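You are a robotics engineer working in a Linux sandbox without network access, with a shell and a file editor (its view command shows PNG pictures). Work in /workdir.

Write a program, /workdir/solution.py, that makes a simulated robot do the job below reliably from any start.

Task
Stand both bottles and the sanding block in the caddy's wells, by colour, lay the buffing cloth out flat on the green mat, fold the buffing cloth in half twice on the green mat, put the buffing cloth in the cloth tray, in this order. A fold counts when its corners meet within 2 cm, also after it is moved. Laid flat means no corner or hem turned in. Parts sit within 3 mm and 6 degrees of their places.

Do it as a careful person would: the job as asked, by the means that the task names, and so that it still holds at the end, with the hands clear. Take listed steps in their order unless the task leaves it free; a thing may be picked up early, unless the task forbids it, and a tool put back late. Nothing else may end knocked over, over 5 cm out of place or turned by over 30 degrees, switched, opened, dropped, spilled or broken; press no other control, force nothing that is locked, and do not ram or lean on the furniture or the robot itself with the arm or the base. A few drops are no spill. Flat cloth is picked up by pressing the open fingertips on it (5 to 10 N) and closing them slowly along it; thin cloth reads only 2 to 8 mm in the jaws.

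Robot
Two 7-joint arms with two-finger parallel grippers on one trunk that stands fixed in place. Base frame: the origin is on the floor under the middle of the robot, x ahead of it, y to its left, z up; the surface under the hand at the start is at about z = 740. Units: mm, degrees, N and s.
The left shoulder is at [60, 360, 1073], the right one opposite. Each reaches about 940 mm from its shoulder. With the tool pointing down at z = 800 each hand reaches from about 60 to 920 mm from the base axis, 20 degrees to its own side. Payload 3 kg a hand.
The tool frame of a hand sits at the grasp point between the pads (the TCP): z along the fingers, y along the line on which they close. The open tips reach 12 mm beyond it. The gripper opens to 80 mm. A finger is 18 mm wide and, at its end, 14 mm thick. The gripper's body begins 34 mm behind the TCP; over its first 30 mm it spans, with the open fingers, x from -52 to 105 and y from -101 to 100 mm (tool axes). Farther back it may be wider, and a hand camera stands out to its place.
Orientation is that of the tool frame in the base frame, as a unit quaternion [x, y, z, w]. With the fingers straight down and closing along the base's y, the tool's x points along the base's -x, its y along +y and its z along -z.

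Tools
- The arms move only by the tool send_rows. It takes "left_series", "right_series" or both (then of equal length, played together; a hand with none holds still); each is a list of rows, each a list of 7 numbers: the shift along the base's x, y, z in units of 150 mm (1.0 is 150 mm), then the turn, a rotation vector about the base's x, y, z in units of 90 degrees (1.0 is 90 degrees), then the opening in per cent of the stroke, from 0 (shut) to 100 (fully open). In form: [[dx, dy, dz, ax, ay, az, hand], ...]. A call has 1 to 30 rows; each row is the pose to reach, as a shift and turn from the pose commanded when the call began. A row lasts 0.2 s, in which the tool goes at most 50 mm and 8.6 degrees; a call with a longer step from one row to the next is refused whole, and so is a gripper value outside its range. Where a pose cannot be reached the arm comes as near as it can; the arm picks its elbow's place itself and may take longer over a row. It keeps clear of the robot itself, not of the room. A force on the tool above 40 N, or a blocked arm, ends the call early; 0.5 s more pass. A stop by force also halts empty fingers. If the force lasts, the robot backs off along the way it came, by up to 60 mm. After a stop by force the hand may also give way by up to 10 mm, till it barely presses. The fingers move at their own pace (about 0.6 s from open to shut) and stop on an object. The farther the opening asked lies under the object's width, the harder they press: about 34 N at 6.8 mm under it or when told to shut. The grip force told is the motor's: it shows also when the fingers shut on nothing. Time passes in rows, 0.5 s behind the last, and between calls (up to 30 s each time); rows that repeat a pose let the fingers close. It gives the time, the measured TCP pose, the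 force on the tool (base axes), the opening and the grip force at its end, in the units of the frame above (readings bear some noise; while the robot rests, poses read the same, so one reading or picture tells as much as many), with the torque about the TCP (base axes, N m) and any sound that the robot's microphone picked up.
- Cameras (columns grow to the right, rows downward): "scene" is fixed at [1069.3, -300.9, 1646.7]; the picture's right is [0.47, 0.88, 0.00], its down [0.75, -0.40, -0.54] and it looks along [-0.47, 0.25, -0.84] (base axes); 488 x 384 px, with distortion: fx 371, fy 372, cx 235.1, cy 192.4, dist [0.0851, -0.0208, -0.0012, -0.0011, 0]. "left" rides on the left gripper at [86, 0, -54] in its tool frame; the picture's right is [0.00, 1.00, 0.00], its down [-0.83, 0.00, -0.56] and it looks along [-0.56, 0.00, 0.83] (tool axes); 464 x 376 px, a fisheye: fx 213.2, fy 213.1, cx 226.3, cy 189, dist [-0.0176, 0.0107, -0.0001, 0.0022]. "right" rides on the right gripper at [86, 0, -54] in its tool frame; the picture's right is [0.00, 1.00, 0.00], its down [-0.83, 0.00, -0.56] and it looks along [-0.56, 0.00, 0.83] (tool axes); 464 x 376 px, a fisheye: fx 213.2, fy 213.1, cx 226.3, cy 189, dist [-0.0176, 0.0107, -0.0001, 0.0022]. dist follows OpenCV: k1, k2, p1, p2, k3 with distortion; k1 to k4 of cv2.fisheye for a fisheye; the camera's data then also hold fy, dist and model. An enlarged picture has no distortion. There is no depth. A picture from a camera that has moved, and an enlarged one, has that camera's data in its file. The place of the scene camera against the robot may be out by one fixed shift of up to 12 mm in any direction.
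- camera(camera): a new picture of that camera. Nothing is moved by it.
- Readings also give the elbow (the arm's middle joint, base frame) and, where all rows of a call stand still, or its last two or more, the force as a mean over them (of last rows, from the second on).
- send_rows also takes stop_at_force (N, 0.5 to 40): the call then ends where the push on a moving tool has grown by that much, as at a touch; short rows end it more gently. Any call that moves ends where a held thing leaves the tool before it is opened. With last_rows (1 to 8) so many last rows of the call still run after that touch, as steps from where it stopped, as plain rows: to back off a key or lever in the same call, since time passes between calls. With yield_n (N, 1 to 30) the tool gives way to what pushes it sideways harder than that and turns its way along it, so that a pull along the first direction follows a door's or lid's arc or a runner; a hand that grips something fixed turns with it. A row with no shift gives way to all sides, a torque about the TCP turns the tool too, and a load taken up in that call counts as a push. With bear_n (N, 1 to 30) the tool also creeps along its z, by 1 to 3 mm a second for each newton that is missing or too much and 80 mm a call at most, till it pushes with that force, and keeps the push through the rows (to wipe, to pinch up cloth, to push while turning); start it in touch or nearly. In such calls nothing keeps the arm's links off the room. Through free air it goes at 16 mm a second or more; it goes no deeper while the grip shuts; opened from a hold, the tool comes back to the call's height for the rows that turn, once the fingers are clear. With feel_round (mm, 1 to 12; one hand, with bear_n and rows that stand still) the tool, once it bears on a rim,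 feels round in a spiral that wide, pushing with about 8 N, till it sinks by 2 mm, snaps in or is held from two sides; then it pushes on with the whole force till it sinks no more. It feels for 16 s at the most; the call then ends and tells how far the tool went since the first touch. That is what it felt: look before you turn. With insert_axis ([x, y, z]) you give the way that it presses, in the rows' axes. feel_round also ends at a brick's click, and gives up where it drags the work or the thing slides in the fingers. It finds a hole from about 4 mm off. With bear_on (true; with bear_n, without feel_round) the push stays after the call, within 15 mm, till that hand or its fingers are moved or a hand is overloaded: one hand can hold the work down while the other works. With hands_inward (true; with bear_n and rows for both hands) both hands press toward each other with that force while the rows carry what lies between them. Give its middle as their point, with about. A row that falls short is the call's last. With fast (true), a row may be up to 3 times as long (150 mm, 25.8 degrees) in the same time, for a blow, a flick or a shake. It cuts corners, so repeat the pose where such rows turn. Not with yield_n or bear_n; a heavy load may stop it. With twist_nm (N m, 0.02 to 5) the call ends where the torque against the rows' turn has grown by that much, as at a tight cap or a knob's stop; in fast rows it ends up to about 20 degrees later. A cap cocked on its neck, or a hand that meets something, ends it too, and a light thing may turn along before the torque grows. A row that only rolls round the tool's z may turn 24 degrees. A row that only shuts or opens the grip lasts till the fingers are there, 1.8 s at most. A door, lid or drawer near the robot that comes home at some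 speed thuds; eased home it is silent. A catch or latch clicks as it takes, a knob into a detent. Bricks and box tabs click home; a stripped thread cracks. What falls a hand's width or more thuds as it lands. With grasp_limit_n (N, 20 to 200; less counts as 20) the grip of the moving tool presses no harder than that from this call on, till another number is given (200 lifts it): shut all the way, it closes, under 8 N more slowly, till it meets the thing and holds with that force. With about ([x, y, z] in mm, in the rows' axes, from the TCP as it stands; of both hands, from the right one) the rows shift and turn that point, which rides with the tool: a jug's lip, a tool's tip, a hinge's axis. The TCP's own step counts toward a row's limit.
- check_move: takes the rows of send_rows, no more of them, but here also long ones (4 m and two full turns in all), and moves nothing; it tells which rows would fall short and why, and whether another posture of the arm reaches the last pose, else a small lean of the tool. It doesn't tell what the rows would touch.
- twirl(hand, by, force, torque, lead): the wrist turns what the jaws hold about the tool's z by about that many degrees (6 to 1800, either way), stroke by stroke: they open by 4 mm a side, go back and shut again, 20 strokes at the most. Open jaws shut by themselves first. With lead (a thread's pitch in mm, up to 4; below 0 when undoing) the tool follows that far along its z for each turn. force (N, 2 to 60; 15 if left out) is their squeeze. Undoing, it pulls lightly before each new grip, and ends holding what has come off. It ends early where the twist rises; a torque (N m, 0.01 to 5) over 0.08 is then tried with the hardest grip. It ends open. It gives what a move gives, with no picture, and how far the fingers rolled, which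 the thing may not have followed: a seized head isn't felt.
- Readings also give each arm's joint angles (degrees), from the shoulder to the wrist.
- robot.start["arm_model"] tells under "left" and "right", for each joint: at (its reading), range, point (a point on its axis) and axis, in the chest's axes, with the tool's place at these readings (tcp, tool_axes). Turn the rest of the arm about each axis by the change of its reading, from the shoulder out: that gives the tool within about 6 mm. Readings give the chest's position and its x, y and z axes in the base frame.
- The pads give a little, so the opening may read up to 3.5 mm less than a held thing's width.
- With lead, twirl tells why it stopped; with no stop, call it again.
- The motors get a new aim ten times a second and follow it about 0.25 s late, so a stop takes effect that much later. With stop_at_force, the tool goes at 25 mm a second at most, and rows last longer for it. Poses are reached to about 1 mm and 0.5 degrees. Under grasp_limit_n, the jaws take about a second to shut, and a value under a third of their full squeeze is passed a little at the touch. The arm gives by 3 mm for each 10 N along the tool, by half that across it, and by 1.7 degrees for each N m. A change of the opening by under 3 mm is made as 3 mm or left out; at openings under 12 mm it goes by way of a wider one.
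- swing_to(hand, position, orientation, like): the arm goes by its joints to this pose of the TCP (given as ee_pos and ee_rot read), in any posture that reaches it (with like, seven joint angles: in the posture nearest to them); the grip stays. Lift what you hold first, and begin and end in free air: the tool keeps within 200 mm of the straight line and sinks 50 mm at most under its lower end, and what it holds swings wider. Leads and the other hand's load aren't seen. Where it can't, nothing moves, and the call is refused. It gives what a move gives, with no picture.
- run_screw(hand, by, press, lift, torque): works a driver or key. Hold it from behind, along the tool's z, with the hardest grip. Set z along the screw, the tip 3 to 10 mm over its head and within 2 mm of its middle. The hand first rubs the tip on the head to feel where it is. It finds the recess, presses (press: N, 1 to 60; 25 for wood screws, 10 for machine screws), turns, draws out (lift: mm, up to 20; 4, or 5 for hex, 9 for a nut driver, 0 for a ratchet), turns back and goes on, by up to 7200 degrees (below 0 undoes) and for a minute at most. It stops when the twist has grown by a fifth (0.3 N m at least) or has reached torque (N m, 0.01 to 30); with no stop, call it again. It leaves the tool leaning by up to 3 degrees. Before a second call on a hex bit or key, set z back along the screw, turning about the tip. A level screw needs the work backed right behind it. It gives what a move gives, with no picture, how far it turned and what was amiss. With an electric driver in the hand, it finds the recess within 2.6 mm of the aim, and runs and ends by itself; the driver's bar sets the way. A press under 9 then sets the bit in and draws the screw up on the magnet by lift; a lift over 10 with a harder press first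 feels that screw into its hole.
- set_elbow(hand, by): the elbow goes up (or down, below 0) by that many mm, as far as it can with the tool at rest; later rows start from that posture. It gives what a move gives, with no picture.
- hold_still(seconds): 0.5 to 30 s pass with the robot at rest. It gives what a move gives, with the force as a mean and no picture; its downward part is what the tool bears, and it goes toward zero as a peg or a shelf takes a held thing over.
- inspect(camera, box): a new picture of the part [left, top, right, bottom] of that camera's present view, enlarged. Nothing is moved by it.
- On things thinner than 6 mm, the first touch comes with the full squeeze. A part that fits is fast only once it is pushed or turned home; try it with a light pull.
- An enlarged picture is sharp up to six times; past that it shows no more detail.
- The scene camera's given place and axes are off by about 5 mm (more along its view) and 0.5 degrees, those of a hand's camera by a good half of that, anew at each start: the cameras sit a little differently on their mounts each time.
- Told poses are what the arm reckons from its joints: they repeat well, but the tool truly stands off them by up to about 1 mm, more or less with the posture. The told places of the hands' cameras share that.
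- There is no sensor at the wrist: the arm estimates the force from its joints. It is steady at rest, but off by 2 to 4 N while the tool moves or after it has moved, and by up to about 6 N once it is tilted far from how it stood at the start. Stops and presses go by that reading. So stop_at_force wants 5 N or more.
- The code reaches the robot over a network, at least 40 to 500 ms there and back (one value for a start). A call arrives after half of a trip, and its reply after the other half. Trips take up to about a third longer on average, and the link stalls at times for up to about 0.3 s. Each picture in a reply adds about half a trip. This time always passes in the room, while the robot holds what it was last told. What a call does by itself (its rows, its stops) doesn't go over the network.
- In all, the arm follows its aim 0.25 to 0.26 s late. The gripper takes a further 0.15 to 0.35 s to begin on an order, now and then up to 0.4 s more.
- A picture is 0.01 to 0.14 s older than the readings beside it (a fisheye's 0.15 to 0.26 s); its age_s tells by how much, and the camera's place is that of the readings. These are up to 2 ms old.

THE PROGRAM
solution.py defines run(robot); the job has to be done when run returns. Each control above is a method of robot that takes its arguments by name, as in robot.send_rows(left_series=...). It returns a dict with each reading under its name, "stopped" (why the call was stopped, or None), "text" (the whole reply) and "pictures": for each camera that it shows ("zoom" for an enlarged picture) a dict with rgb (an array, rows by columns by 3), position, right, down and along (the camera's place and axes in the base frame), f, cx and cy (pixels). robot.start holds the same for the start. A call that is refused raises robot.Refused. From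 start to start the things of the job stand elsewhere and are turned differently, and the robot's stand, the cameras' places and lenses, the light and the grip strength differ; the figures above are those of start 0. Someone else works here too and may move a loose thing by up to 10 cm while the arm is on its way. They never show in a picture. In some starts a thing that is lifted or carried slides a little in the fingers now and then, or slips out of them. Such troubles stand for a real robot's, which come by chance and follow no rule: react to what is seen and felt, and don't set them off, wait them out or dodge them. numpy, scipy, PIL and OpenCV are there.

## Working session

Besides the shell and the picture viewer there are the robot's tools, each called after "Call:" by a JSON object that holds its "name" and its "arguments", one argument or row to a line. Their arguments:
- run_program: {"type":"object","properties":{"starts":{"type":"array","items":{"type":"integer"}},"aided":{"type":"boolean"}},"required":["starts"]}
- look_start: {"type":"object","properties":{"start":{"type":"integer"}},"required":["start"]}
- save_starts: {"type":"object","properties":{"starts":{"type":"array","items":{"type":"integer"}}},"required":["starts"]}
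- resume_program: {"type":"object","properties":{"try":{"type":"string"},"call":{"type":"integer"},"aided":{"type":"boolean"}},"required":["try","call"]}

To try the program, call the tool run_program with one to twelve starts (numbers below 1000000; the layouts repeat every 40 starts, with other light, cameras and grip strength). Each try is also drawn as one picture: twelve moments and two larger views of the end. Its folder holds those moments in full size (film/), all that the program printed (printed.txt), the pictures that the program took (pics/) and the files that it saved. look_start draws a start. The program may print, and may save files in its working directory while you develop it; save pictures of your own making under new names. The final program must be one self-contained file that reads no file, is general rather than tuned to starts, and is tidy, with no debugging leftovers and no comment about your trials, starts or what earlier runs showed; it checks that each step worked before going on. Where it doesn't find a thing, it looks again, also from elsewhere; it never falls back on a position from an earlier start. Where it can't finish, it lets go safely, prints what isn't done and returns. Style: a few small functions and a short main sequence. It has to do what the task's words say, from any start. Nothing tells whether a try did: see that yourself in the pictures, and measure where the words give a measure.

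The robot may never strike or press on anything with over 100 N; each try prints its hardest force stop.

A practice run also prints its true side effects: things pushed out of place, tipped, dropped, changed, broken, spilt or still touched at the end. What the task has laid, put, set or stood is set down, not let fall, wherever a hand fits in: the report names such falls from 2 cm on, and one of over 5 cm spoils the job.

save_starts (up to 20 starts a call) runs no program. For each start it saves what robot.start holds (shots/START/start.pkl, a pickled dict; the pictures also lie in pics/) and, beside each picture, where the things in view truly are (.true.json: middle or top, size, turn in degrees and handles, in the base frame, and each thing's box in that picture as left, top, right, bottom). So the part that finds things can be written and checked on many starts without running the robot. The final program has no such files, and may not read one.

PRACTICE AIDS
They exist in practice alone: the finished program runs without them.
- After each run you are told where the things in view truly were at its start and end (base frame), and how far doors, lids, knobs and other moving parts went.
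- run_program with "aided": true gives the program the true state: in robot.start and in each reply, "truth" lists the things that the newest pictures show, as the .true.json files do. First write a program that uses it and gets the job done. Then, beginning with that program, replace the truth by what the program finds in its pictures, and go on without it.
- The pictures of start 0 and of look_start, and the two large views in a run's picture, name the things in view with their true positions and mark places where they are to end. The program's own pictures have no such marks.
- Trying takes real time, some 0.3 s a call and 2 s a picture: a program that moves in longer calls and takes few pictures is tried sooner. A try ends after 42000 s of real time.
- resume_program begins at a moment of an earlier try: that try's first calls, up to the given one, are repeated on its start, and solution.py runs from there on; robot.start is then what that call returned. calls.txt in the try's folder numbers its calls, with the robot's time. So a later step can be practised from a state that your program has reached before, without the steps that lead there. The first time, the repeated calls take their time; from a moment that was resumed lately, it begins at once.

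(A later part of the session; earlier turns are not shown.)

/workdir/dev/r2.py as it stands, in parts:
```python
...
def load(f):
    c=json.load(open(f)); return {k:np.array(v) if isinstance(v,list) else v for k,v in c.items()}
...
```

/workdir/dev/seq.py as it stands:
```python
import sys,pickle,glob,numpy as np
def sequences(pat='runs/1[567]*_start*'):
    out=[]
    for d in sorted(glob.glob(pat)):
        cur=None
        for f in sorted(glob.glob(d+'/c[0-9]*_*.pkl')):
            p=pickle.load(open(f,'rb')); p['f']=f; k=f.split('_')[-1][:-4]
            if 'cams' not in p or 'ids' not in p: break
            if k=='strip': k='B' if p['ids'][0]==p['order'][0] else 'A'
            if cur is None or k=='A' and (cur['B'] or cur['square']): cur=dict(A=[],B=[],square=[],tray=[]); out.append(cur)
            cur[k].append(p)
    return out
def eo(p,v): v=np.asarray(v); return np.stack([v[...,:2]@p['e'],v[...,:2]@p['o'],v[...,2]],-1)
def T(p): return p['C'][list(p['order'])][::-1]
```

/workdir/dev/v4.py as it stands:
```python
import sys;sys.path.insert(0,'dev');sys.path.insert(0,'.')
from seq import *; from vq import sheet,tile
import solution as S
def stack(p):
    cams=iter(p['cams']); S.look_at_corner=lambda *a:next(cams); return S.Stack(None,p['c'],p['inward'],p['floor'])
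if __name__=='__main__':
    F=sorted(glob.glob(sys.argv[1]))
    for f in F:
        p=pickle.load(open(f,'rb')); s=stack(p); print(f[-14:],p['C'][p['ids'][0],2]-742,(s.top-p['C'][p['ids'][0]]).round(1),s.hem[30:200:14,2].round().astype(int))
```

```bash
cd /workdir && cat src/e_hold.py src/h_main.py
```

```text
# ---------------------------------------------------------------- holding the cloth

FINGER = 13.0           # thickness of a fingertip
SHY = 5.0               # a scoop's outer fingertip lands this far off the edge
PATIENCE = 3200         # seconds after which a fold is no longer undone for a flaw
GIVE_UP = 4400          # seconds after which the cloth is no longer spread


def wear(rig):
    """Handling creases the cloth, so that less can be asked of it: 0 at first, and about 2 when patience runs out."""
    return max(0, rig.read['t'] / 1000 - 1)


def insist(rig, condition, flaw):
    """A flaw is a reason to begin again only as long as there is time for that."""
    require(condition or rig.read['t'] > PATIENCE, flaw)


def holds(rig, hands):
    return all(rig.opening(h) > 0.8 for h in hands)


def tipped(q, lean):
    """The pose with the whole hand turned about a level axis."""
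    turned_to = Rot.from_rotvec([lean[1], -lean[0], 0], degrees=True) * tool_rot(q)
    axis = turned_to.apply([0, 0, 1])
    q = changed(q, lean=unit(axis[:2]) * np.degrees(np.arccos(np.clip(-axis[2], -1, 1))))
    return changed(q, yaw=q[3] - (tool_rot(q).inv() * turned_to).as_rotvec(degrees=True)[2])


def resting(q, floor):
    """The pose at the height at which the lowest edge of the fingertips is on a floor."""
    return changed(q, z=floor + np.abs(tool_rot(q).as_matrix()[2]) @ [9, q[6] / 2 + FINGER, TIP])


def pair_poses(middle, z, angle, width, lean=(0, 0), splay=22.0):
    """Both hands, shut, on a line that runs at this angle from the right one to the left one, cameras outward.
    Hands that are close lean apart."""
    splay = np.clip((220 - width) / 5, 0, splay)
    return {h: tipped(pose(middle + SIDE[h] * width / 2 * way(angle), z, angle - 90 - 90 * SIDE[h],
                           -SIDE[h] * splay * way(angle), 0), lean) for h in HANDS}


def strain(poses, obstacles, exact=False):
    """The awkwardness of one hand's pose or of both, with what it costs to have one hand behind the other."""
    taken = {h: q if exact else leaned_out(h, q) for h, q in poses.items()}
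    cost = sum(awkwardness(h, q, obstacles) + 0.3 * norm(q[4:6] - poses[h][4:6]) + q[2] - poses[h][2]
               for h, q in taken.items())
    if len(poses) > 1:
        left, right = poses['left'], poses['right']
        limit = 98 - 0.085 * (left[0] + right[0] - 1200) - 0.03 * (left[2] - MAT)
        cost += 0.16 * max(0, abs(wrap(heading(left - right) - 90)) + 28 - limit) ** 2
    return cost


def room(poses, obstacles):
    return min(clearance(q, obstacles) for q in poses.values())


def carry(rig, stations, **how):
    """Takes the holding hands through stations of poses. Tells whether they got there with the cloth."""
    stopped = rig.move({h: [s[h] for s in stations] for h in stations[0]}, **{'step': 30, **how})
    return not stopped and holds(rig, stations[0])


def swing(middle, angle, goal, goal_angle, z, width):
    return [pair_poses(middle + (goal - middle) * t, z, angle + (goal_angle - angle) * t, width)
            for t in np.linspace(0, 1, 2 + int(abs(goal_angle - angle) / 8))]


def touch_down(rig, spots, depth):
    """Sets the open fingertips gently on the mat, or on cloth that is at most this deep."""
    for h in spots:
        make_way(rig, h)
    if (rig.move({h: [changed(rig.aim[h], z=max(rig.aim[h][2], OVER)), changed(q, z=OVER)] for h, q in spots.items()})
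            or rig.move({h: [resting(q, MAT + 70), resting(q, MAT + depth + 14), resting(q, MAT + depth + 4)]
                         for h, q in spots.items()}, step=30, exact=True)):
        return False
    for h, q in spots.items():
        rig.move({h: [resting(q, MAT - 1.5)]}, step=1.4, exact=True, stop_at_force=12)
    for h, q in spots.items():
        rig.grip([h], [q[6]] * 2, bear_n=7)
    log('  pressed', [(round(float(rig.pos(h)[2] - resting(q, MAT)[2]), 1), rig.read[h + '_ft_force'][2], round(float(rig.rot(h).inv().apply(rig.read[h + '_moment'])[0]), 2)) for h, q in spots.items()])
    return True


def shut(rig, hands):
    """Closes the fingers slowly, and eases their press on the mat as they meet. Tells whether they hold the cloth."""
    for _ in range(3):
        gap = min(rig.opening(h) for h in hands)
        if gap < 22 or not rig.grip(hands, np.linspace(gap - 6, 12, int(gap / 7))):
            break
    rig.read = rig.robot.send_rows(**{h + '_series': [[0, 0, up / 150, 0, 0, 0, 0] for up in (1, 2, 2, 2.5, 3, 3)]
                                      for h in hands}, grasp_limit_n=30)
    if rig.read['stopped']:
        rig.grip(hands, [0])
    for h in hands:
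        rig.aim[h] = rig.measured(h, 0)
    log('  shut', [rig.opening(h) for h in hands], 'call', rig.robot.calls)
    return holds(rig, hands)


def pinch(rig, spots, depth):
    """Presses the open fingertips on the cloth and closes them along it, which raises a ridge in its top layer."""
    return touch_down(rig, spots, depth) and shut(rig, spots)


def scooping(q, inward, depth, gap):
    """From the pose in which the fingers end shut: the one at this opening that has the inner fingertip
    on cloth of this depth and the outer one on the mat."""
    slope = depth / (FINGER + max(gap, 20))
    q = tipped(changed(q, xy=q[:2] - gap / 2 * inward, gap=gap), np.degrees(slope) * inward)
    return changed(q, z=MAT + depth - slope * gap / 2 + np.abs(tool_rot(q).as_matrix()[2]) @ [9, 0, TIP])


def level(rig, hand, inward):
    """Tilts a hand till both fingertips bear alike. Returns how much higher the inner one is."""
    gap = rig.aim[hand][6]
    for _ in range(5):
        rig.grip([hand], [gap] * 3, bear_n=14)
        force = np.array(rig.read[hand + '_ft_force'])
        moment = 1000 * np.array(rig.read[hand + '_moment']) + np.cross([0, 0, TIP], force)
        bias = moment[:2] @ left_of(inward) / max(force[2], 3) / (gap + FINGER) * 2
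        log('  level', hand, round(bias, 2))
        if abs(bias) < 0.42:
            break
        turn = 0.7 * np.clip(bias, -1, 1) * left_of(inward) / 90
        rig.read = rig.robot.send_rows(**{hand + '_series': [[0, 0, 0, *turn.tolist(), 0, gap / 0.8]]})
    axis = rig.rot(hand).apply([0, 1, 0])
    return axis[2] * np.sign(axis[:2] @ inward) * (gap + FINGER)


def slide(rig, paths, ease=0.0):
    """Takes hands that press on the cloth through poses, counted from where they are.
    The fingers lag, so they are a row ahead."""
    rig.read = rig.robot.send_rows(**{
        h + '_series': [row(path[0][:3], tool_rot(path[0]), changed(a, z=a[2] + ease, gap=b[6]))
                        for a, b in zip(path, path[1:] + path[-1:])] for h, path in paths.items()})
    for h, path in paths.items():
        rig.aim[h] = rig.measured(h, path[-1][6])


def pin(rig, spots, inward, depth, gap):
    """Sets each hand's inner fingertip on the cloth and the outer one beside it. Returns the cloth's depths."""
    if touch_down(rig, {h: scooping(q, inward, depth, gap) for h, q in spots.items()}, 3):
        return {h: level(rig, h, inward) for h in spots}
    return None


def gather(rig, spots, inward, depths, gap):
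    """Slides the outer fingertips along the mat up to the pinning ones, which takes all layers at the edge."""
    slide(rig, {h: [scooping(q, inward, depths[h], g) for g in np.linspace(gap, 12, int(gap / 4))]
                for h, q in spots.items()}, 1.5)
    return shut(rig, spots)


def scoop(rig, spots, inward, depth, gap):
    depths = pin(rig, spots, inward, depth, gap)
    return depths and gather(rig, spots, inward, depths, gap)


def quick_scoop(rig, spots, inward, depth, gap):
    """A scoop without levelling, for a hem whose corners need not stay neat."""
    paths = {h: [scooping(q, inward, depth, g) for g in np.linspace(gap, 12, int(gap / 5))] for h, q in spots.items()}
    if not touch_down(rig, {h: path[0] for h, path in paths.items()}, 3):
        return False
    log('  depth old', gap)
    rig.read = rig.robot.send_rows(**{h + '_series': [row(path[0][:3], tool_rot(path[0]), q) for q in path[1:]]
                                      for h, path in paths.items()})
    return shut(rig, spots)


def smooth(rig, edge, inward, depth):
    """Unrolls an edge that is curled up: the inner fingertip pins the cloth, while the outer one sweeps over it."""
    def sweep(hand, turn, lean):
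        q = pose(xy, 0, yaw_for(hand, xy, heading(inward) + turn), lean * left_of(inward))
        path = [resting(tipped(changed(q, xy=xy - gap / 2 * inward, gap=gap), -2.3 * inward), MAT)
                for gap in np.linspace(12, 78, 10)]
        cost = max(awkwardness(hand, p, rig.obstacles) for p in path[::3])
        return cost + abs(lean) + 5 * (hand != nearer_hand(xy)), hand, path

    xy = edge + 70 * inward
    choices = itertools.product(HANDS, (90, -90), (0, 15, -15, 30, -30))
    cost, hand, path = min(itertools.starmap(sweep, choices), key=first)
    log('  smooth', hand, edge.round(), round(cost))
    if cost < 140:
        if touch_down(rig, {hand: path[0]}, depth + 3):
            slide(rig, {hand: path})
        rig.rise(hand, MAT + 70)


def nudge(rig, xy, inward, floor, firm, light=np.zeros(2)):
    """Slides what lies at a point along under the shut fingertips, with a firm stroke and then with a light one.
    Tells whether there was room for that."""
    firm = firm * 35 / max(35, norm(firm))
    options = [(awkwardness(h, q, rig.obstacles) + tilt + turn % 180 / 9 + 9 * (h != nearer_hand(xy)), h, q)
               for h in HANDS for turn in range(0, 360, 90) for tilt in (0, 15, 30)
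               for q in [resting(pose(xy, 0, yaw_for(h, xy, heading(inward) + turn), tilt * outward(h, xy), 0), floor)]]
    cost, hand, q = min(options, key=lambda o: o[0] + 0.02 * abs(o[2][3] - rig.aim[o[1]][3]))
    if cost > 250:
        return False
    make_way(rig, hand)
    if not (rig.move({hand: [changed(rig.aim[hand], z=max(rig.aim[hand][2], OVER)), changed(q, z=OVER)]})
            or rig.move({hand: [changed(q, z=q[2] + 30), changed(q, z=q[2] + 9)]}, step=30, hold=1, exact=True)):
        f0 = rig.read[hand + '_ft_force'][2]  # DBG
        rig.move({hand: [changed(q, z=q[2] + 1)]}, step=0.9, exact=True, stop_at_force=5)
        log('  nudge', firm.round(), light.round(), round(rig.pos(hand)[2] - q[2], 1), f0, rig.read[hand + '_ft_force'][2])
        slide(rig, {hand: [changed(q, xy=start + t * stroke, z=q[2] + up)
                           for start, stroke, up in ((xy, firm, 0), (xy + firm, light, 2.5))
                           for t in np.linspace(0, 1, 3 + int(norm(stroke) / 4))]}, -1.2)
    rig.rise(hand, floor + 80)
    rig.aim[hand][6] = 80
    return True


def let_go(rig, hands, gap=30):
    """Opens the fingers and draws them back."""
    gap = max(gap, *(rig.aim[h][6] for h in hands))
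    rig.grip(hands, [gap, gap])
    ways = {}
    for h in hands:
        q = rig.measured(h, gap)
        q[:3] -= 40 * finger_way(q)
        ways[h] = [q, changed(q, z=q[2] + 60)]
    rig.move(ways, step=25)


def put_down(rig, mat):
    """Lowers whatever still hangs in a hand onto the mat and lets go."""
    for hand in sorted(HANDS, key=lambda h: (holds(rig, [h]), h == nearer_hand(mat.centre))):
        if rig.aim[hand][6] < 1:
            q = rig.measured(hand, 0)
            if holds(rig, [hand]) and q[2] > MAT + 60 and rig.aim[OTHER[hand]][6] > 1:
                rig.move({h: [changed(rig.aim[h], xy=rig.pos(h)[:2] + [0, 70 * SIDE[h]], z=rig.pos(h)[2])]
                          for h in HANDS})
                park(rig, [OTHER[hand]])
                q = changed(q, xy=mat.at(*np.clip(mat.local(q[:2]), -80, 40)), lean=(0, 0))
                rig.move({hand: [q, changed(q, z=MAT + 60)]}, step=30)
            let_go(rig, [hand])


# ---------------------------------------------------------------- the job

def find_tray(rig, tray, caddy):
    """Looks where the tray stands now, and notes its rim and the caddy as the things to keep clear of."""
    cam = look_down(rig, nearer_hand(tray.centre), tray.centre, 230)
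    tray = find_sheet([cam], 'blue', TRAY_SIZE, TRAY_RIM - 3) or survey(rig, tray)[1]
    rim = [[*tray.at(*p), TRAY_RIM] for t in np.linspace(-105, 105, 15)
           for edge in (-105, 105) for p in ((t, edge), (edge, t))]
    rig.obstacles = np.vstack([caddy, rim])
    log('tray', (tray.centre - rig.robot.T['cloth tray_top']['top'][:2]).round(), round(wrap(tray.angle - rig.robot.T['cloth tray_top']['yaw'], 90)))
    return tray


def do_cloth(rig, mat, tray, caddy):
    """Spreads the cloth, folds it twice and stows it; where a step goes wrong, it is spread anew.
    Returns how far apart its corners seem to be in the end."""
    side, open_corner = int(np.sign(mat.local(tray.centre)[1])), None
    while True:
        tray = find_tray(rig, tray, caddy)
        sheet = spread_cloth(rig, mat, tray, open_corner)
        dbg_flat(rig, mat, sheet, side)
        try:
            open_corner = mat.at(-190, -side * HALF)
            corners = lay_half_over(rig, mat, sheet, side, *place_for_folds(mat, rig.obstacles, side))
            folded = fold_again(rig, mat, *corners[::side])
            tray = find_tray(rig, tray, caddy)
            open_corner = tray.at(-HALF / 2, -side * HALF / 2)
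            return np.median(apart(stow(rig, mat, tray, *folded)))
        except Failed as problem:
            dbg_failed(rig, problem)
            put_down(rig, mat)
            print(f'Spreading the cloth anew: {problem}.')


def run(robot):
    robot = Spy(robot)  # DBG
    rig = Rig(robot)
    robot.rig = rig  # DBG
    to_do = ['filling the caddy', 'folding and stowing the cloth']
    try:
        mat, tray = survey(rig)
        rig.obstacles = caddy = fill_caddy(rig, mat, tray)
        del to_do[0]
        for hand in HANDS:
            mat = measure_mat(rig, hand, mat)
        rig.mat_dbg = (mat.centre, mat.angle, mat.size)  # DBG
        require(do_cloth(rig, mat, tray, caddy) < MEET, 'it lies in the tray, but its corners do not seem to meet')
        dbg_done(rig)
    except (Failed, robot.Refused) as problem:
        print(f'Not done: {"; ".join(to_do)} ({problem}).')
    park(rig)
```

```bash
cd /workdir && cat src/a_core.py src/d2_stack.py
```

```text
"""Fills the polishing caddy, then spreads the buffing cloth on the mat, folds it twice and puts it in the tray.

All places come from the hand cameras. Lengths are in mm and angles in degrees, in the robot's base frame.
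The main sequence, run(), is at the end of the file.
"""
import itertools

import cv2
import numpy as np
from scipy import ndimage, optimize
from scipy.spatial.transform import Rotation as Rot

HANDS = ('left', 'right')
SIDE = {'left': 1, 'right': -1}
OTHER = {'left': 'right', 'right': 'left'}
SHOULDER = {h: np.array([60.0, 360.0 * SIDE[h], 1073.0]) for h in HANDS}
UPPER_ARM, FOREARM = 327.0, 393.0
ARM_SPAN = 703.0        # shoulder to wrist, a little short of the stretched arm
TIP = 12.0              # fingertips beyond the TCP
BENCH = 740.0
MAT, MAT_SIZE = 742.0, (380.0, 400.0)
CLOTH = 296.0           # side of the square cloth
HALF = CLOTH / 2
TRAY_SIZE, TRAY_FLOOR, TRAY_RIM = 210.0, 744.0, 765.0
OVER, CLEAR = 900.0, 1190.0     # TCP heights above the filled caddy, and above everything on the bench
LENS = np.array([86.0, 0.0, -54.0])     # hand camera in the tool frame
BODY = np.array([[(-23, -102, -105), (23, 102, -34)],       # boxes round the gripper, its camera and the wrist
                 [(-53, -24, -105), (105, 24, -49)], [(-62, -62, -280), (62, 62, -105)]])
NOTHING = np.zeros((1, 3))      # a set of obstacles that is in nobody's way


class Failed(Exception):
    """A step could not be done."""


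def require(condition, problem):
    if not condition:
        raise Failed(problem)


# ---------------------------------------------------------------- geometry

def first(entry):
    return entry[0]


def norm(v):
    return float(np.linalg.norm(v))


def unit(v):
    return np.asarray(v, float) / (norm(v) + 1e-9)


def wrap(angle, period=360):
    return (angle + period / 2) % period - period / 2


def heading(v):
    return float(np.degrees(np.arctan2(v[1], v[0])))


def way(angle):
    return np.array([np.cos(np.radians(angle)), np.sin(np.radians(angle))])


def left_of(v):
    return np.array([-v[1], v[0]])


class Rect:
    """A rectangle on the bench; its axis u points away from the robot, v to the left."""

    def __init__(self, centre, angle, size):
        quarter = round(angle / 90)
        self.centre, self.angle = np.asarray(centre[:2], float), angle - 90 * quarter
        self.size = np.array(size[::-1] if quarter % 2 else size, float)
        self.axes = np.array([way(self.angle), way(self.angle + 90)])

    def at(self, u, v):
        return self.centre + np.array([u, v]) @ self.axes

    def local(self, xy):
        return (np.asarray(xy) - self.centre) @ self.axes.T

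    def inset(self, xy):
        """How far inside the border points lie."""
        return (self.size / 2 - np.abs(self.local(xy))).min(-1)


def pose(xy, z, yaw=0.0, lean=(0, 0), gap=80.0):
    """A hand's pose: place, turn about the vertical, the way the fingers lean (degrees), opening."""
    return np.array([xy[0], xy[1], z, yaw, lean[0], lean[1], gap], float)


def changed(q, xy=None, z=None, yaw=None, lean=None, gap=None):
    q = q.copy()
    for where, value in ((slice(0, 2), xy), (2, z), (3, yaw), (slice(4, 6), lean), (6, gap)):
        if value is not None:
            q[where] = value
    return q


def tool_rot(q):
    return (Rot.from_rotvec([q[5], -q[4], 0], degrees=True) * Rot.from_euler('z', q[3], degrees=True)
            * Rot.from_quat([0, 1, 0, 0]))


def finger_way(q):
    tilt = np.radians(np.hypot(q[4], q[5]))
    return np.array([*unit(q[4:6]) * np.sin(tilt), -np.cos(tilt)])


def outward(hand, xy):
    return unit(np.asarray(xy[:2]) - SHOULDER[hand][:2])


def nearer_hand(xy):
    return 'left' if xy[1] > 0 else 'right'


def stretch(hand, q):
    """Distance from the shoulder to the wrist that a pose needs."""
    axis = finger_way(q)
    v = q[:3] - 207 * axis - SHOULDER[hand]
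    along = v @ axis
    return float(np.hypot(along, norm(v - along * axis) - 88))


def wrist_bend(hand, q):
    """Angle between the forearm and the fingers; near zero the wrist would have to spin round."""
    lean = q[4:6] @ outward(hand, q)
    wrist = [norm(q[:2] - SHOULDER[hand][:2]), q[2] - SHOULDER[hand][2]] + 207 * way(90 + lean) - 88 * way(lean)
    cosine = (norm(wrist) ** 2 + FOREARM ** 2 - UPPER_ARM ** 2) / (2 * norm(wrist) * FOREARM)
    return 78 + heading(wrist) - np.degrees(np.arccos(min(cosine, 1))) - lean


def body_height(q):
    """How high the lowest point of the hand, fingers apart, is over the bench."""
    return q[2] - BENCH + (BODY * tool_rot(q).as_matrix()[2]).min(1).sum(1).min()


def leaned_out(hand, q, span=ARM_SPAN):
    """The pose with the fingers leaning outward as far as the arm's length calls for, and lifted if it has to be."""
    best = q
    for extra in range(1, 60):
        if stretch(hand, best) <= span:
            break
        trial = changed(q, lean=q[4:6] + extra * outward(hand, q))
        if stretch(hand, trial) > stretch(hand, best):
            break
        best = trial
    return q if best is q else changed(best, z=q[2] + max(0, 8 - body_height(best)))


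def easy_yaw(hand, xy):
    """The yaw at which the last joint is in the middle of its range."""
    return heading(outward(hand, xy)) - 45 * SIDE[hand]


def yaw_for(hand, xy, yaw, period=360):
    return easy_yaw(hand, xy) + wrap(yaw - easy_yaw(hand, xy), period)


def clearance(q, points):
    """How near the hand comes to any of the points and, fingers apart, to the bench."""
    local = (points - q[:3]) @ tool_rot(q).as_matrix()
    local[:, 1] = np.abs(local[:, 1])
    pad = q[6] / 2
    boxes = np.array([[(-9, pad, -12), (9, pad + 15, TIP)], [(-12, pad, -34), (12, pad + 28, -12)], *BODY])
    outside = np.maximum(boxes[:, None, 0] - local, local - boxes[:, None, 1])
    distances = np.linalg.norm(np.maximum(outside, 0), axis=2) + np.minimum(outside.max(2), 0)
    return float(min(body_height(q), distances.min()))


def awkwardness(hand, q, obstacles):
    """A cost that is small for a roomy pose in easy reach, and over 100 for one that cannot be taken."""
    room, far = clearance(q, obstacles), stretch(hand, q)
    twist = abs(q[3] - easy_yaw(hand, q))
    return (max(0, 20 - room) + 30 * max(0, 6 - room) + 0.2 * max(0, far - ARM_SPAN + 25) + 20 * max(0, far - ARM_SPAN)
            + 0.02 * twist + 4 * max(0, twist - 140) + 2 * max(0, 18 - wrist_bend(hand, q)))


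# ---------------------------------------------------------------- the arms

def row(position, rotation, q):
    """The row that takes a hand from a position and rotation to a pose."""
    turn = (tool_rot(q) * rotation.inv()).as_rotvec(degrees=True)
    return [*((q[:3] - position) / 150).tolist(), *(turn / 90).tolist(), float(np.clip(q[6] / 0.8, 0, 100))]


class Rig:
    """Moves the hands through absolute poses and keeps the newest readings."""

    def __init__(self, robot):
        self.robot = robot
        self.read = robot.start
        self.mount = {h: np.zeros(6) for h in HANDS}
        self.obstacles = NOTHING
        self.aim = {h: self.measured(h, min(self.opening(h), 80.0)) for h in HANDS}

    def pos(self, hand):
        return np.array(self.read[hand + '_ee_pos'], float)

    def rot(self, hand):
        return Rot.from_quat(self.read[hand + '_ee_rot'])

    def opening(self, hand):
        return float(self.read[hand + '_opening'])

    def measured(self, hand, gap):
        p, axis = self.pos(hand), self.rot(hand).apply([0, 0, 1])
        q = pose(p, p[2], 0, unit(axis[:2]) * np.degrees(np.arccos(np.clip(-axis[2], -1, 1))), gap)
        roll = (tool_rot(q).inv() * self.rot(hand)).as_rotvec(degrees=True)[2]
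        return changed(q, yaw=yaw_for(hand, p, -roll))

    def trace(self, ways, step, span):
        """Poses, one a row, along straight lines through each hand's waypoints."""
        now = {h: self.measured(h, self.aim[h][6]) for h in ways}
        rows = {h: [] for h in ways}
        for i in range(max(len(w) for w in ways.values())):
            goal = {h: w[min(i, len(w) - 1)] for h, w in ways.items()}
            part = np.linspace(0, 1, 41)
            fine = {h: np.array([leaned_out(h, now[h] + (goal[h] - now[h]) * t, span) if t else now[h] for t in part])
                    for h in ways}
            cost = np.full(40, 1e-4)
            for path in fine.values():
                d = np.diff(path, axis=0)
                turn = np.hypot(d[:, 3], np.hypot(d[:, 4], d[:, 5])) + 0.3 * np.hypot(d[:, 4], d[:, 5])
                cost = np.maximum(cost, np.maximum(np.linalg.norm(d[:, :3], axis=1) / step, turn / 7.8))
            run = np.r_[0, np.cumsum(cost)]
            marks = np.linspace(0, run[-1], int(np.ceil(run[-1])) + 1)[1:]
            for h, path in fine.items():
                rows[h] += list(np.array([np.interp(marks, run, column) for column in path.T]).T)
                now[h] = path[-1]
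        return rows

    def move(self, ways, step=45.0, hold=0, exact=False, **options):
        """ways: {hand: [pose, ...]}. Unless exact, far hands lean outward. Returns why it was stopped, or None."""
        rows = {h: r + [r[-1]] * hold for h, r in self.trace(ways, step, np.inf if exact else ARM_SPAN).items()}
        for h in ways:
            least = min(1, clearance(self.measured(h, self.aim[h][6]), self.obstacles) - 1)
            if min(clearance(q, self.obstacles) for q in rows[h]) < least:
                log('  NO ROOM', h, min(rows[h], key=lambda q: clearance(q, self.obstacles)).round().tolist())
                return 'no room'
        base = {h: (self.pos(h), self.rot(h)) for h in ways}
        self.aim.update({h: w[-1].copy() for h, w in ways.items()})
        for begin in range(0, len(next(iter(rows.values()))), 30):
            series = {}
            for h in ways:
                part, (p, r) = rows[h][begin:begin + 30], base[h]
                series[h + '_series'] = [row(p, r, q) for q in part]
                base[h] = (part[-1][:3], tool_rot(part[-1]))
            self.read = self.robot.send_rows(**series, **options)
            if self.read['stopped'] or any(norm(self.pos(h) - base[h][0]) > 9 for h in ways):
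                return self.read['stopped'] or 'out of reach'
        return None

    def rise(self, hand, z):
        return self.move({hand: [changed(self.measured(hand, self.aim[hand][6]), z=z)]}, step=25, exact=True)

    def settle(self, hand, elbow=0):
        """In free air, swings an arm that is wound up or short of its aim into a plain posture,
        with the elbow this far inward."""
        joints, q = self.read[hand + '_joint angles'], leaned_out(hand, self.aim[hand])
        if abs(joints[2] + elbow) > 18 or abs(joints[4]) > 80 or norm(self.pos(hand) - q[:3]) > 9:
            out = heading(outward(hand, q))
            plain = [elbow - SIDE[hand] * out, joints[1], -elbow, joints[3], 0, 70, float(SIDE[hand] * (q[3] - out))]
            t = self.read['t']  # DBG
            try:
                self.read = self.robot.swing_to(hand=hand, position=q[:3].tolist(),
                                                orientation=tool_rot(q).as_quat().tolist(), like=plain)
            except self.robot.Refused:
                self.aim[hand] = self.measured(hand, q[6])
            log('settle', hand, joints, '->', self.read[hand + '_joint angles'], round(self.read['t'] - t, 1), self.read['stopped'])

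    def grip(self, hands, gaps, **options):
        """Takes the fingers through these openings, a row each, with the hands at rest."""
        rows = [[0, 0, 0, 0, 0, 0, float(g / 0.8)] for g in gaps]
        self.read = self.robot.send_rows(**{h + '_series': rows for h in hands}, **options)
        for h in hands:
            self.aim[h][6] = gaps[-1]
        return self.read['stopped']


def parked(hand):
    return pose((440, 420 * SIDE[hand]), CLEAR)


def park(rig, hands=HANDS):
    rig.move({h: [changed(rig.aim[h], z=max(rig.aim[h][2], OVER)), parked(h)] for h in hands})
    for hand in hands:
        rig.settle(hand)


def make_way(rig, hand):
    """Parks the other hand, unless it is parked. This one draws back with it, as it may stand in its way."""
    if norm(rig.aim[OTHER[hand]][:3] - parked(OTHER[hand])[:3]) > 1:
        park(rig)


# ---------------------------------------------------------------- seeing the layers at a corner

ACROSS, OUT = np.arange(-55, 55, 0.5), np.arange(-85, 30, 0.5)[:, None]     # columns and rows of a corner's map
RANDOM = np.random.default_rng(0)


def follow_hems(gain):
    """For each cell, the score of the best path that slopes down to it from the first column, and its last step."""
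    steps = np.arange(-2, 7)[:, None]
    cost = np.where(steps < 1, 0.28, 0.02) * (steps - 1) ** 2
    scores, taken = [np.zeros(len(gain))], []
    for column in gain.T:
        options = np.pad(scores[-1], 6)[np.arange(len(gain)) + 6 - steps] - 0.03 * cost
        scores.append(0.03 * column + 0.97 * options.max(0))
        taken.append(steps[options.argmax(0), 0])
    return np.array(scores[1:]).T, np.array(taken).T


def trace_corner(hems, weight):
    """The innermost two hems that meet in a corner: how well they do so, and how far out they lie in each column."""
    passed = ndimage.shift(np.cumsum(np.clip(2 * hems - 0.6, 0, 1), axis=0), (5, 0), order=0)
    gain = weight * hems * (0.6 + 0.4 * np.exp(-passed / 1.5))
    left, right = follow_hems(gain), [m[:, ::-1] for m in follow_hems(gain[:, ::-1])]
    score = np.sqrt(left[0].clip(0) * right[0].clip(0))
    cell = np.unravel_index(score.argmax(), score.shape)
    rows = np.full(gain.shape[1], cell[0])
    for (_, taken), onward, end in ((left, -1, 0), (right, 1, len(rows) - 1)):
        for k in range(cell[1], end, onward):
            rows[k + onward] = np.clip(rows[k] - taken[rows[k], k], 0, len(gain) - 1)
    return score[cell], ndimage.gaussian_filter1d(OUT[rows, 0], 2)


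class CornerView:
    """A slanting picture of a corner, laid onto the floor: the hem of the top layer, which is a step from lit cloth
    down into shade, the rim of all layers, and the hems between. In a steeper picture the top hem lies farther out."""

    def __init__(self, cam, origin, axes, flatter=None):
        self.eye = (cam['position'] - origin) @ axes.T
        places = origin + ACROSS[:, None] * axes[0] + OUT[..., None] * axes[1]
        uv = project(cam, places.reshape(-1, 3)).astype(np.float32).reshape(len(OUT), -1, 2)
        red, green, blue = cv2.split(cv2.remap(cam['rgb'].astype(np.float32), uv, None, cv2.INTER_LINEAR,
                                               borderMode=cv2.BORDER_REPLICATE))
        light = np.log(0.6 * red + 0.4 * green + 12)
        light -= cv2.GaussianBlur(light, (0, 0), 4) / 2
        down, aside = (ndimage.gaussian_filter(light, 0.8, order) for order in ((1, 0), (0, 1)))
        steps = np.hypot(1.4 * down, aside) * (down < 0.3 * np.abs(aside))
        steps *= ndimage.maximum_filter1d((red > 1.22 * green) & (red > 1.5 * blue), 7, axis=0)
        gain = 40 * (OUT > flatter.hem - 3) if flatter else 25
        weight = np.interp(OUT - flatter.hem, (4, 28), (1, 0)) if flatter else 1
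        self.neat, self.hem = trace_corner(np.clip(gain * steps - 0.3, 0, 1), weight)
        bare = (cv2.GaussianBlur(red - np.maximum(green, blue), (0, 0), 0.8) < 0) & (OUT > self.hem - 3)
        self.rim = np.where(bare.any(0), OUT[bare.argmax(0), 0], 1000)
        crests = (steps == ndimage.maximum_filter1d(steps, 5, axis=0)) & (steps > 0.03)
        self.between = crests & (OUT > self.hem + 3) & (OUT < self.rim - 1)

    def bluntness(self, across):
        """How far the top hem stays from the square corner round its tip."""
        left, right = ((self.hem + sense * ACROSS)[np.abs(ACROSS - across) < 26].max() for sense in (-1, 1))
        return np.hypot(ACROSS - (right - left) / 2, self.hem - (left + right) / 2).min()

    def seeming(self, points):
        """Where points above the floor show in the map."""
        return self.eye[:2] + (points[..., :2] - self.eye[:2]) * self.eye[2] / (self.eye[2] - points[..., 2:])

    def tips(self):
        """The convex points of the rim, the sharpest last: by how much it bends there, and where that is."""
        rim = ndimage.gaussian_filter1d(self.rim, 1)
        bend = sum(np.degrees(np.arctan((rim - np.roll(rim, n)) / 2.5)) for n in (5, -5))
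        seen = ndimage.minimum_filter1d(self.rim < OUT.max(), 19, mode='constant')
        peaks = seen & (bend == ndimage.maximum_filter1d(bend, 9)) & (bend > 22)
        return sorted(zip(bend[peaks], np.c_[ACROSS, self.rim + 0.5][peaks]), key=first)

    def pull_to_tips(self, corners):
        """In each guess, moves a corner onto each tip of the rim: mostly the nearest, and none if the tip is blunt and
        far from all. Returns how likely that leaves the guesses."""
        def squares(tip):
            return np.square(tip - self.seeming(corners)).sum(2)

        odds = np.ones(len(corners))
        for bend, tip in self.tips():
            chances = np.c_[(1 + squares(tip) / 9) ** -2, np.full(len(corners), 0.1 ** (bend / 12))]
            chosen = (chances / RANDOM.exponential(size=chances.shape)).argmax(1)[:, None] == range(corners.shape[1])
            corners[..., :2] += (tip - self.seeming(corners)) * chosen[..., None]
            odds *= chances.sum(1)
        return odds / np.prod([1 + squares(tip).min(1) / 4 for bend, tip in self.tips() if bend > 45], axis=0) ** 3

    def misfit(self, lower):
        """How badly each guess at the corners below the top layer explains the rim and the hems within it."""
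        k, tips = np.flatnonzero(np.abs(ACROSS - np.clip(lower[..., 0].mean(), -40, 40)) < 28)[::4], self.seeming(lower)
        wedges = tips[..., 1:] - np.abs(ACROSS[k] - tips[..., :1])
        edges = np.maximum(np.maximum.accumulate(wedges, axis=1), self.hem[k])
        rows, columns = np.nonzero(self.between[:, k])
        misses = np.c_[edges[:, -1] + 0.8 - self.rim[k], np.abs(edges[..., columns] - OUT[rows, 0]).min(1).clip(0, 6)]
        return np.log1p(misses ** 2 / 4).sum(1) / len(k)


def look_at_corner(rig, corner, inward, slant):
    """An enlarged picture of a corner of the folded cloth from outside it, at a slant that shows its layers."""
    hand, xy = nearer_hand(corner), corner + 30 * inward
    q = view_pose([*xy, MAT], 320, yaw_for(hand, xy, heading(inward)), slant=slant)
    make_way(rig, hand)
    rig.move({hand: [changed(rig.aim[hand], z=max(rig.aim[hand][2], 930)), changed(q, z=max(q[2], 930)), q]}, hold=1)
    return picture(rig, hand, put(box_body(120, 120, 0, 20), [*xy, MAT, heading(inward) + 45]))


class Stack:
    """A corner of the cloth as two pictures show it, which tell where the tip of its top layer is and how high."""

    def __init__(self, rig, corner, inward, floor):
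        self.origin, self.axes = np.array([*corner, floor]), np.array([[*left_of(inward), 0], [*-inward, 0], [0, 0, 1]])
        cams = [look_at_corner(rig, corner, inward, slant) for slant in (30, 48)]
        flat = CornerView(cams[1], self.origin, self.axes)
        steep = CornerView(cams[0], self.origin, self.axes, flat)
        hem = np.c_[ACROSS, steep.hem, 0 * ACROSS]
        rays = hem + (steep.eye - hem) * np.arange(2, 35, 0.5)[:, None, None] / steep.eye[2]
        seen = flat.seeming(rays)
        crossing = np.abs(seen[..., 1] - np.interp(seen[..., 0], ACROSS, flat.hem)).argmin(0)
        hem = rays[crossing, range(len(hem))] - [0, 0, 2]
        self.tip = hem[ndimage.gaussian_filter1d(hem @ [0, 1, 0.2], 5).argmax()]
        self.views, self.neat, self.top = (flat, steep), flat.neat, self.origin + self.tip @ self.axes
        self.tucked = self.tip[2] < 11 and min(view.bluntness(self.tip[0]) for view in self.views) > 11
        self.dbg = cams  # DBG

    def sift(self, guesses, shear):
        """Takes many guesses at the corners of all layers, the top one first. Moves that one to where it is seen,
        and the others by these shares along with it; keeps the guesses that fit the pictures."""
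        local = (guesses - self.origin) @ self.axes.T
        local += RANDOM.normal(shear, shear * (1 - shear) / 2, (*local.shape[:2], 1)) * (self.tip - local[:, :1])
        local[:, 1:, 2] = -np.sort(-RANDOM.uniform(0, self.tip[2] + 3, local[:, 1:, 2].shape))
        local[:, 2:, 2] /= 2
        local[:, -1, 2] = 1 + RANDOM.exponential(1, len(local))
        weights = self.views[1].pull_to_tips(local)
        weights *= np.exp(-4 * sum(view.misfit(local[:, 1:]) for view in self.views))
        return self.origin + RANDOM.choice(local, len(local), p=weights / weights.sum()) @ self.axes


def scattered(guesses, *spreads):
    """Guesses at corners, each moved at random by about its spread; with one spread, they move together."""
    shape = (8000, len(spreads), 1)
    moves = RANDOM.normal(size=(*shape[:2], 3)) * np.c_[list(spreads)]
    return guesses + moves * RANDOM.choice([0.8, 0.8, 0.8, 1.8], shape)


def apart(guesses):
    """The widest distance between two corners in each guess."""
    return np.linalg.norm(guesses[:, :, None] - guesses[:, None], axis=3).max((1, 2))
```

```bash
cd /workdir && ls; ls -d */*201* 2>/dev/null | head -20; cat dev/r16.py
```

```text
dev
old
pics
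runs
shots
solution.py
src
src_bak116
src_bak123
src_bak151
src_bak162
src_bak170
src_bak176
src_bak179
src_bak184
src_bak192
src_bak197
src_bak199
src_bak200
src_bak201
start0
runs/198_start201
runs/201_start266
runs/201_start268
runs/201_start271
runs/201_start30
runs/201_start32
runs/201_start33
runs/201_start34
runs/201_start35
runs/201_start36
runs/201_start37
runs/201_start38
runs/201_start39
import sys,glob,pickle,cv2,numpy as np
U=pickle.load(open('dev/U.pkl','rb')); rows=[]; S=205
for a in sys.argv[1:]:
    r,j,off=a.split(':'); d='runs/'+r.replace('_','_start'); s=U[d][int(j)]; num=lambda f:int(f.split('/')[-1].split('_')[0])
    F=sorted(glob.glob(d+'/pics/*_zoom.json'),key=num); i=F.index(max((p['f'] for p in s['A']+s['B']),key=num))+2; T=[]
    for o in eval(off):
        im=cv2.imread(F[i+o][:-4]+'png'); z=S/max(im.shape[:2]); im=cv2.resize(im,None,fx=z,fy=z,interpolation=cv2.INTER_AREA); t=np.zeros((S,S,3),np.uint8); t[:im.shape[0],:im.shape[1]]=im[:S,:S]; cv2.putText(t,f'{r}:{j} {o} #{num(F[i+o])}',(2,S-5),0,.45,(255,255,255),1); T.append(t)
    rows.append(np.hstack(T+[0*t]*(8-len(T))))
cv2.imwrite('dev/m1.png',np.vstack(rows))
```

```bash
cd /workdir && ls runs/201_start268; cat runs/201_start268/printed.txt; head -5 runs/201_start268/calls.txt; grep -n -i "stop\|short\|reach" runs/201_start268/calls.txt | head -30; wc -l runs/201_start268/calls.txt
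```

```text
calls.txt
film
film.png
pics
printed.txt
solution.py
Spreading the cloth anew: the cloth is not folded in half.
Spreading the cloth anew: the cloth is not folded in half.
1 4.0 s send_rows
2 4.1 s camera
3 4.3 s camera
4 6.1 s send_rows
5 9.1 s swing_to
926 runs/201_start268/calls.txt
```

```bash
cd /workdir && cat dev/final.py; cat dev/ms.py; ls dev | head -200 | tr '\n' ' '
```

```text
"""strip the debugging statements and write solution.py"""
import ast,glob,re,sys
s=''.join(open(f).read() for f in sorted(glob.glob('src/[a-y]*.py')))
L=s.split('\n'); drop=set(i for i,l in enumerate(L) if l.rstrip().endswith('# DBG'))
for n in ast.walk(ast.parse(s)):
    if isinstance(n,ast.Expr) and isinstance(n.value,ast.Call) and isinstance(n.value.func,ast.Name) and re.match(r'(log|dbg\w*|snap)$',n.value.func.id):
        drop|=set(range(n.lineno-1,n.end_lineno))
s='\n'.join(l for i,l in enumerate(L) if i not in drop).rstrip()+'\n'
out=sys.argv[1] if len(sys.argv)>1 else 'solution.py'
open(out,'w').write(s); t=ast.parse(s)
assert not re.search(r'dbg|DBG|Spy|[^.]log\(|truth|\.calls',s), re.findall(r'.*(?:dbg|DBG|Spy|[^.]log\(|truth|\.calls).*',s)
used={n.id for n in ast.walk(t) if isinstance(n,ast.Name) and isinstance(n.ctx,ast.Load)}|{n.attr for n in ast.walk(t) if isinstance(n,ast.Attribute) and isinstance(n.ctx,ast.Load)}
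import builtins
defined=set(dir(builtins))|{n.name for n in ast.walk(t) if isinstance(n,(ast.FunctionDef,ast.ClassDef,ast.ExceptHandler))}|{n.id for n in ast.walk(t) if isinstance(n,ast.Name) and isinstance(n.ctx,ast.Store)}|{n.arg for n in ast.walk(t) if isinstance(n,ast.arg)}|{a.asname or a.name for n in ast.walk(t) if isinstance(n,(ast.Import,ast.ImportFrom)) for a in n.names}
print('undefined',{n.id for n in ast.walk(t) if isinstance(n,ast.Name)}-defined)
print('unused',sorted(x for x in (defined-set(dir(builtins))|{n.attr for n in ast.walk(t) if isinstance(n,ast.Attribute) and isinstance(n.ctx,ast.Store)})-used if x))
for f in ast.walk(t):
    if isinstance(f,ast.FunctionDef):
        st={n.id for n in ast.walk(f) if isinstance(n,ast.Name) and isinstance(n.ctx,ast.Store)}|{a.arg for a in f.args.args}
        ld={n.id for n in ast.walk(f) if isinstance(n,ast.Name) and isinstance(n.ctx,ast.Load)}
        if st-ld-{'_','self'}: print('  ',f.name,st-ld-{'_','self'})
print(len(s.split('\n')),'lines; over 130:',sum(len(l)>130 for l in s.split('\n')))
import sys,numpy as np,json
for l in sys.stdin:
    n,c=l.split(' ',1); C=np.array(json.loads(c),float); D=np.linalg.norm(C[:,None]-C,axis=2); X=np.linalg.norm((C[:,None]-C)[...,:2],axis=2)
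    print(n,'3D %.1f xy %.1f'%(D.max(),X.max()),'neighbours',[round(D[i,(i+1)%4]) for i in range(4)],'diag',round(D[0,2]),round(D[1,3]),'from mean %.1f'%np.linalg.norm(C-C.mean(0),axis=1).max())
S.pkl U.pkl an.py b.sh base.py col.py cs.py cz.py dbg.py dg.py dup.py e1.py e10.py e2.py e3.py e4.py e5.py e6.py e7.py e8.py e9.py ed.py f1.py f2.py f3.py f4.py f5.py f6.py f7.py f8.py f9.py final.py flats.txt g1.py g2.py g3.py g4.py g5.py g6.py g7.py g8.py g_fold_old.txt g_fold_tent.py h1.py h2.py h3.py h4.py h5.py h6.py h7.py h8.py h9.py i1.py i2.py j1.py j2.py j3.py j4.py j5.py j6.py j7.py j8.py k1.py k2.py k3.py k4.py k5.py k6.py k7.py k8.py k9.py l.sh l1.txt m0.py m1.png m1.py m2.png m2.py m3.py m4.py m5.py m6.py m7.py meas.py mock1.py mont.py ms.py n0.py n1.py n2.py n3.py n4.py n5.py o1.py o2.py o3.py ord.py p2.py p3.py p4.py pe.py pp.py q.py r.sh r1.py r10.py r11.py r12.py r13.py r14.py r15.py r16.py r2.py r3.py r4.py r5.py r6.py r7.py r8.py r9.py s.sh s2.sh s3.sh seq.py slips.py sp.sh stall.py t1.py t10.py t11.py t12.py t13.py t14.py t15.py t16.py t17.py t18.py t19.py t2.py t3.py t4.py t5.py t6.py t7.py t8.py t9.py tab.py tab2.py tr.py u1.py u2.py u3.py u4.py u5.py u6.py u7.py u8.py u9.py v1.py v2.py v3.py v4.py vo.py vp.py vq.py vs.py vt.py vtop.py vz.py w1.py w2.py wrap.py x1.py x2.py x3.py x4.py x5.py y.sh y1.py y2.py z.sh z1.py z10.py z2.py z3.py z4.py z5.py z6.py z7.py z8.py z9.py 
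```

```bash
cd /workdir && cat dev/r2.py; python3 dev/final.py /tmp/v4.py; cat > /tmp/q1.py <<'E'
import sys,pickle,numpy as np
sys.path.insert(0,'/tmp')
U=pickle.load(open('dev/U.pkl','rb'))
for d in U:
    if '268' in d:
        for s in U[d]:
            print(d,{k:[(round(p['t']) if 't' in p else None) for p in v] for k,v in s.items() if isinstance(v,list)})
            for k in 'AB':
                for p in s[k]: print(k,{a:(np.round(b,1) if a!='f' else b) for a,b in p.items() if a not in('cams','g')} )
E
python3 /tmp/q1.py 2>&1 | cut -c1-300 | head -40
```

```text
"""corner views of unaided runs"""
import sys; sys.path.insert(0,'dev'); from r1 import *
def load(f):
    c=json.load(open(f)); return {k:np.array(v) if isinstance(v,list) else v for k,v in c.items()}
def unaided(d):
    F=sorted(glob.glob(d+'/pics/*_zoom.json'),key=lambda f:int(f.split('/')[-1].split('_')[0])); C=[load(f) for f in F]
    ax=lambda c:Rot.from_matrix(np.array([c['right'],c['down'],c['along']]).T)
    rel={h:Rot.from_quat([0,1,0,0]).inv()*ax(load(f'{d}/pics/000_{h}.json')) for h in HANDS}; mount={h:np.zeros(6) for h in HANDS}
    cam=lambda i,h:remounted(dict(C[i],tool=ax(C[i])*rel[h].inv(),rgb=cv2.imread(F[i][:-4]+'png')[...,::-1].copy()),mount[h])
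    def target(i,h,dist,slant): return C[i]['position']+(ax(C[i])*rel[h].inv()).apply([-dist*np.sin(np.radians(slant)),0,dist*np.cos(np.radians(slant))])
    i0=[i for i in range(len(C)-6) if np.ptp([target(i+k,HANDS[k//3],(442,338,494)[k%3],18) for k in range(6)],axis=0).max()<25]
    if not i0: print('no mat',d); return []
    for k,h in enumerate(HANDS):
        cams=[cam(i0[0]+3*k+j,h) for j in range(3)]; m=find_sheet(cams[2:],'green',MAT_SIZE,MAT) if 0 else None
        views=[(c,colour_mask(c['rgb'],'green'),box_body(*MAT_SIZE,0,2)) for c in cams]; t=target(i0[0],'left',442,18)
        if not k: pl=max((fit(views,[*t[:2],BENCH,a],(32,16,8)) for a in (-8,0,8)),key=lambda r:r[1])[0]
        pl,share,mo=fit(views,pl,(16,8,4,2),with_mount=True); mount[h]=mo
    out=[];cur=None;last=-9
    for i in range(i0[0],len(C)-1):
        if abs(C[i]['position'][2]-1019)<3 and abs(C[i+1]['position'][2]-956)<3:
            inw=unit((C[i]['position']-C[i+1]['position'])[:2]); c=C[i]['position'][:2]+130*inw; h=nearer_hand(c); cams=[cam(i,h),cam(i+1,h)]
            tray=norm(c-pl[:2])>200 and colour_mask(cams[0]['rgb'],'blue').mean()>.1
            if tray: k='tray'
            elif i-last>2: k='square' if cur and i-last==4 and k in 'AB' and abs(wrap(heading(inw)-heading(cur['B'][0]['inward'])))<45 and not (i+3<len(C) and abs(C[i+3]['position'][2]-956)<3 and norm(C[i+3]['position']-C[i+1]['position'])>200) else 'B'
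            if k=='B' and i-last>2: cur=dict(A=[],B=[],square=[],tray=[]); out.append(cur)
            elif k in 'AB': k='B' if norm(c-cur['B'][0]['c'])<100 else 'A'
            last=i; cur[k].append(dict(f=F[i],c=c,inward=inw,S=mk(cams,c,inw,TRAY_FLOOR if tray else MAT)))
    print(d,pl.round(),round(share,2),[''.join(k[0]*len(s[k]) for k in s) for s in out])
    return out
if __name__=='__main__':
    from multiprocessing import Pool
    import os
    D=sorted(d for a in sys.argv[1:] for d in glob.glob(f'runs/{a}_start*')); U=pickle.load(open('dev/U.pkl','rb')) if os.path.exists('dev/U.pkl') else {}
    U.update(zip(D,Pool(2).map(unaided,D,1))); pickle.dump(U,open('dev/U.pkl','wb'))
undefined set()
unused ['_', '__init__']
2125 lines; over 130: 0
runs/201_start268 {'A': [None, None], 'B': [None, None], 'square': [], 'tray': []}
Traceback (most recent call last):
  File "/tmp/q1.py", line 9, in <module>
    for p in s[k]: print(k,{a:(np.round(b,1) if a!='f' else b) for a,b in p.items() if a not in('cams','g')} )
                               ~~~~~~~~^^^^^
TypeError: unsupported operand type(s) for *: 'dict' and 'float'
```

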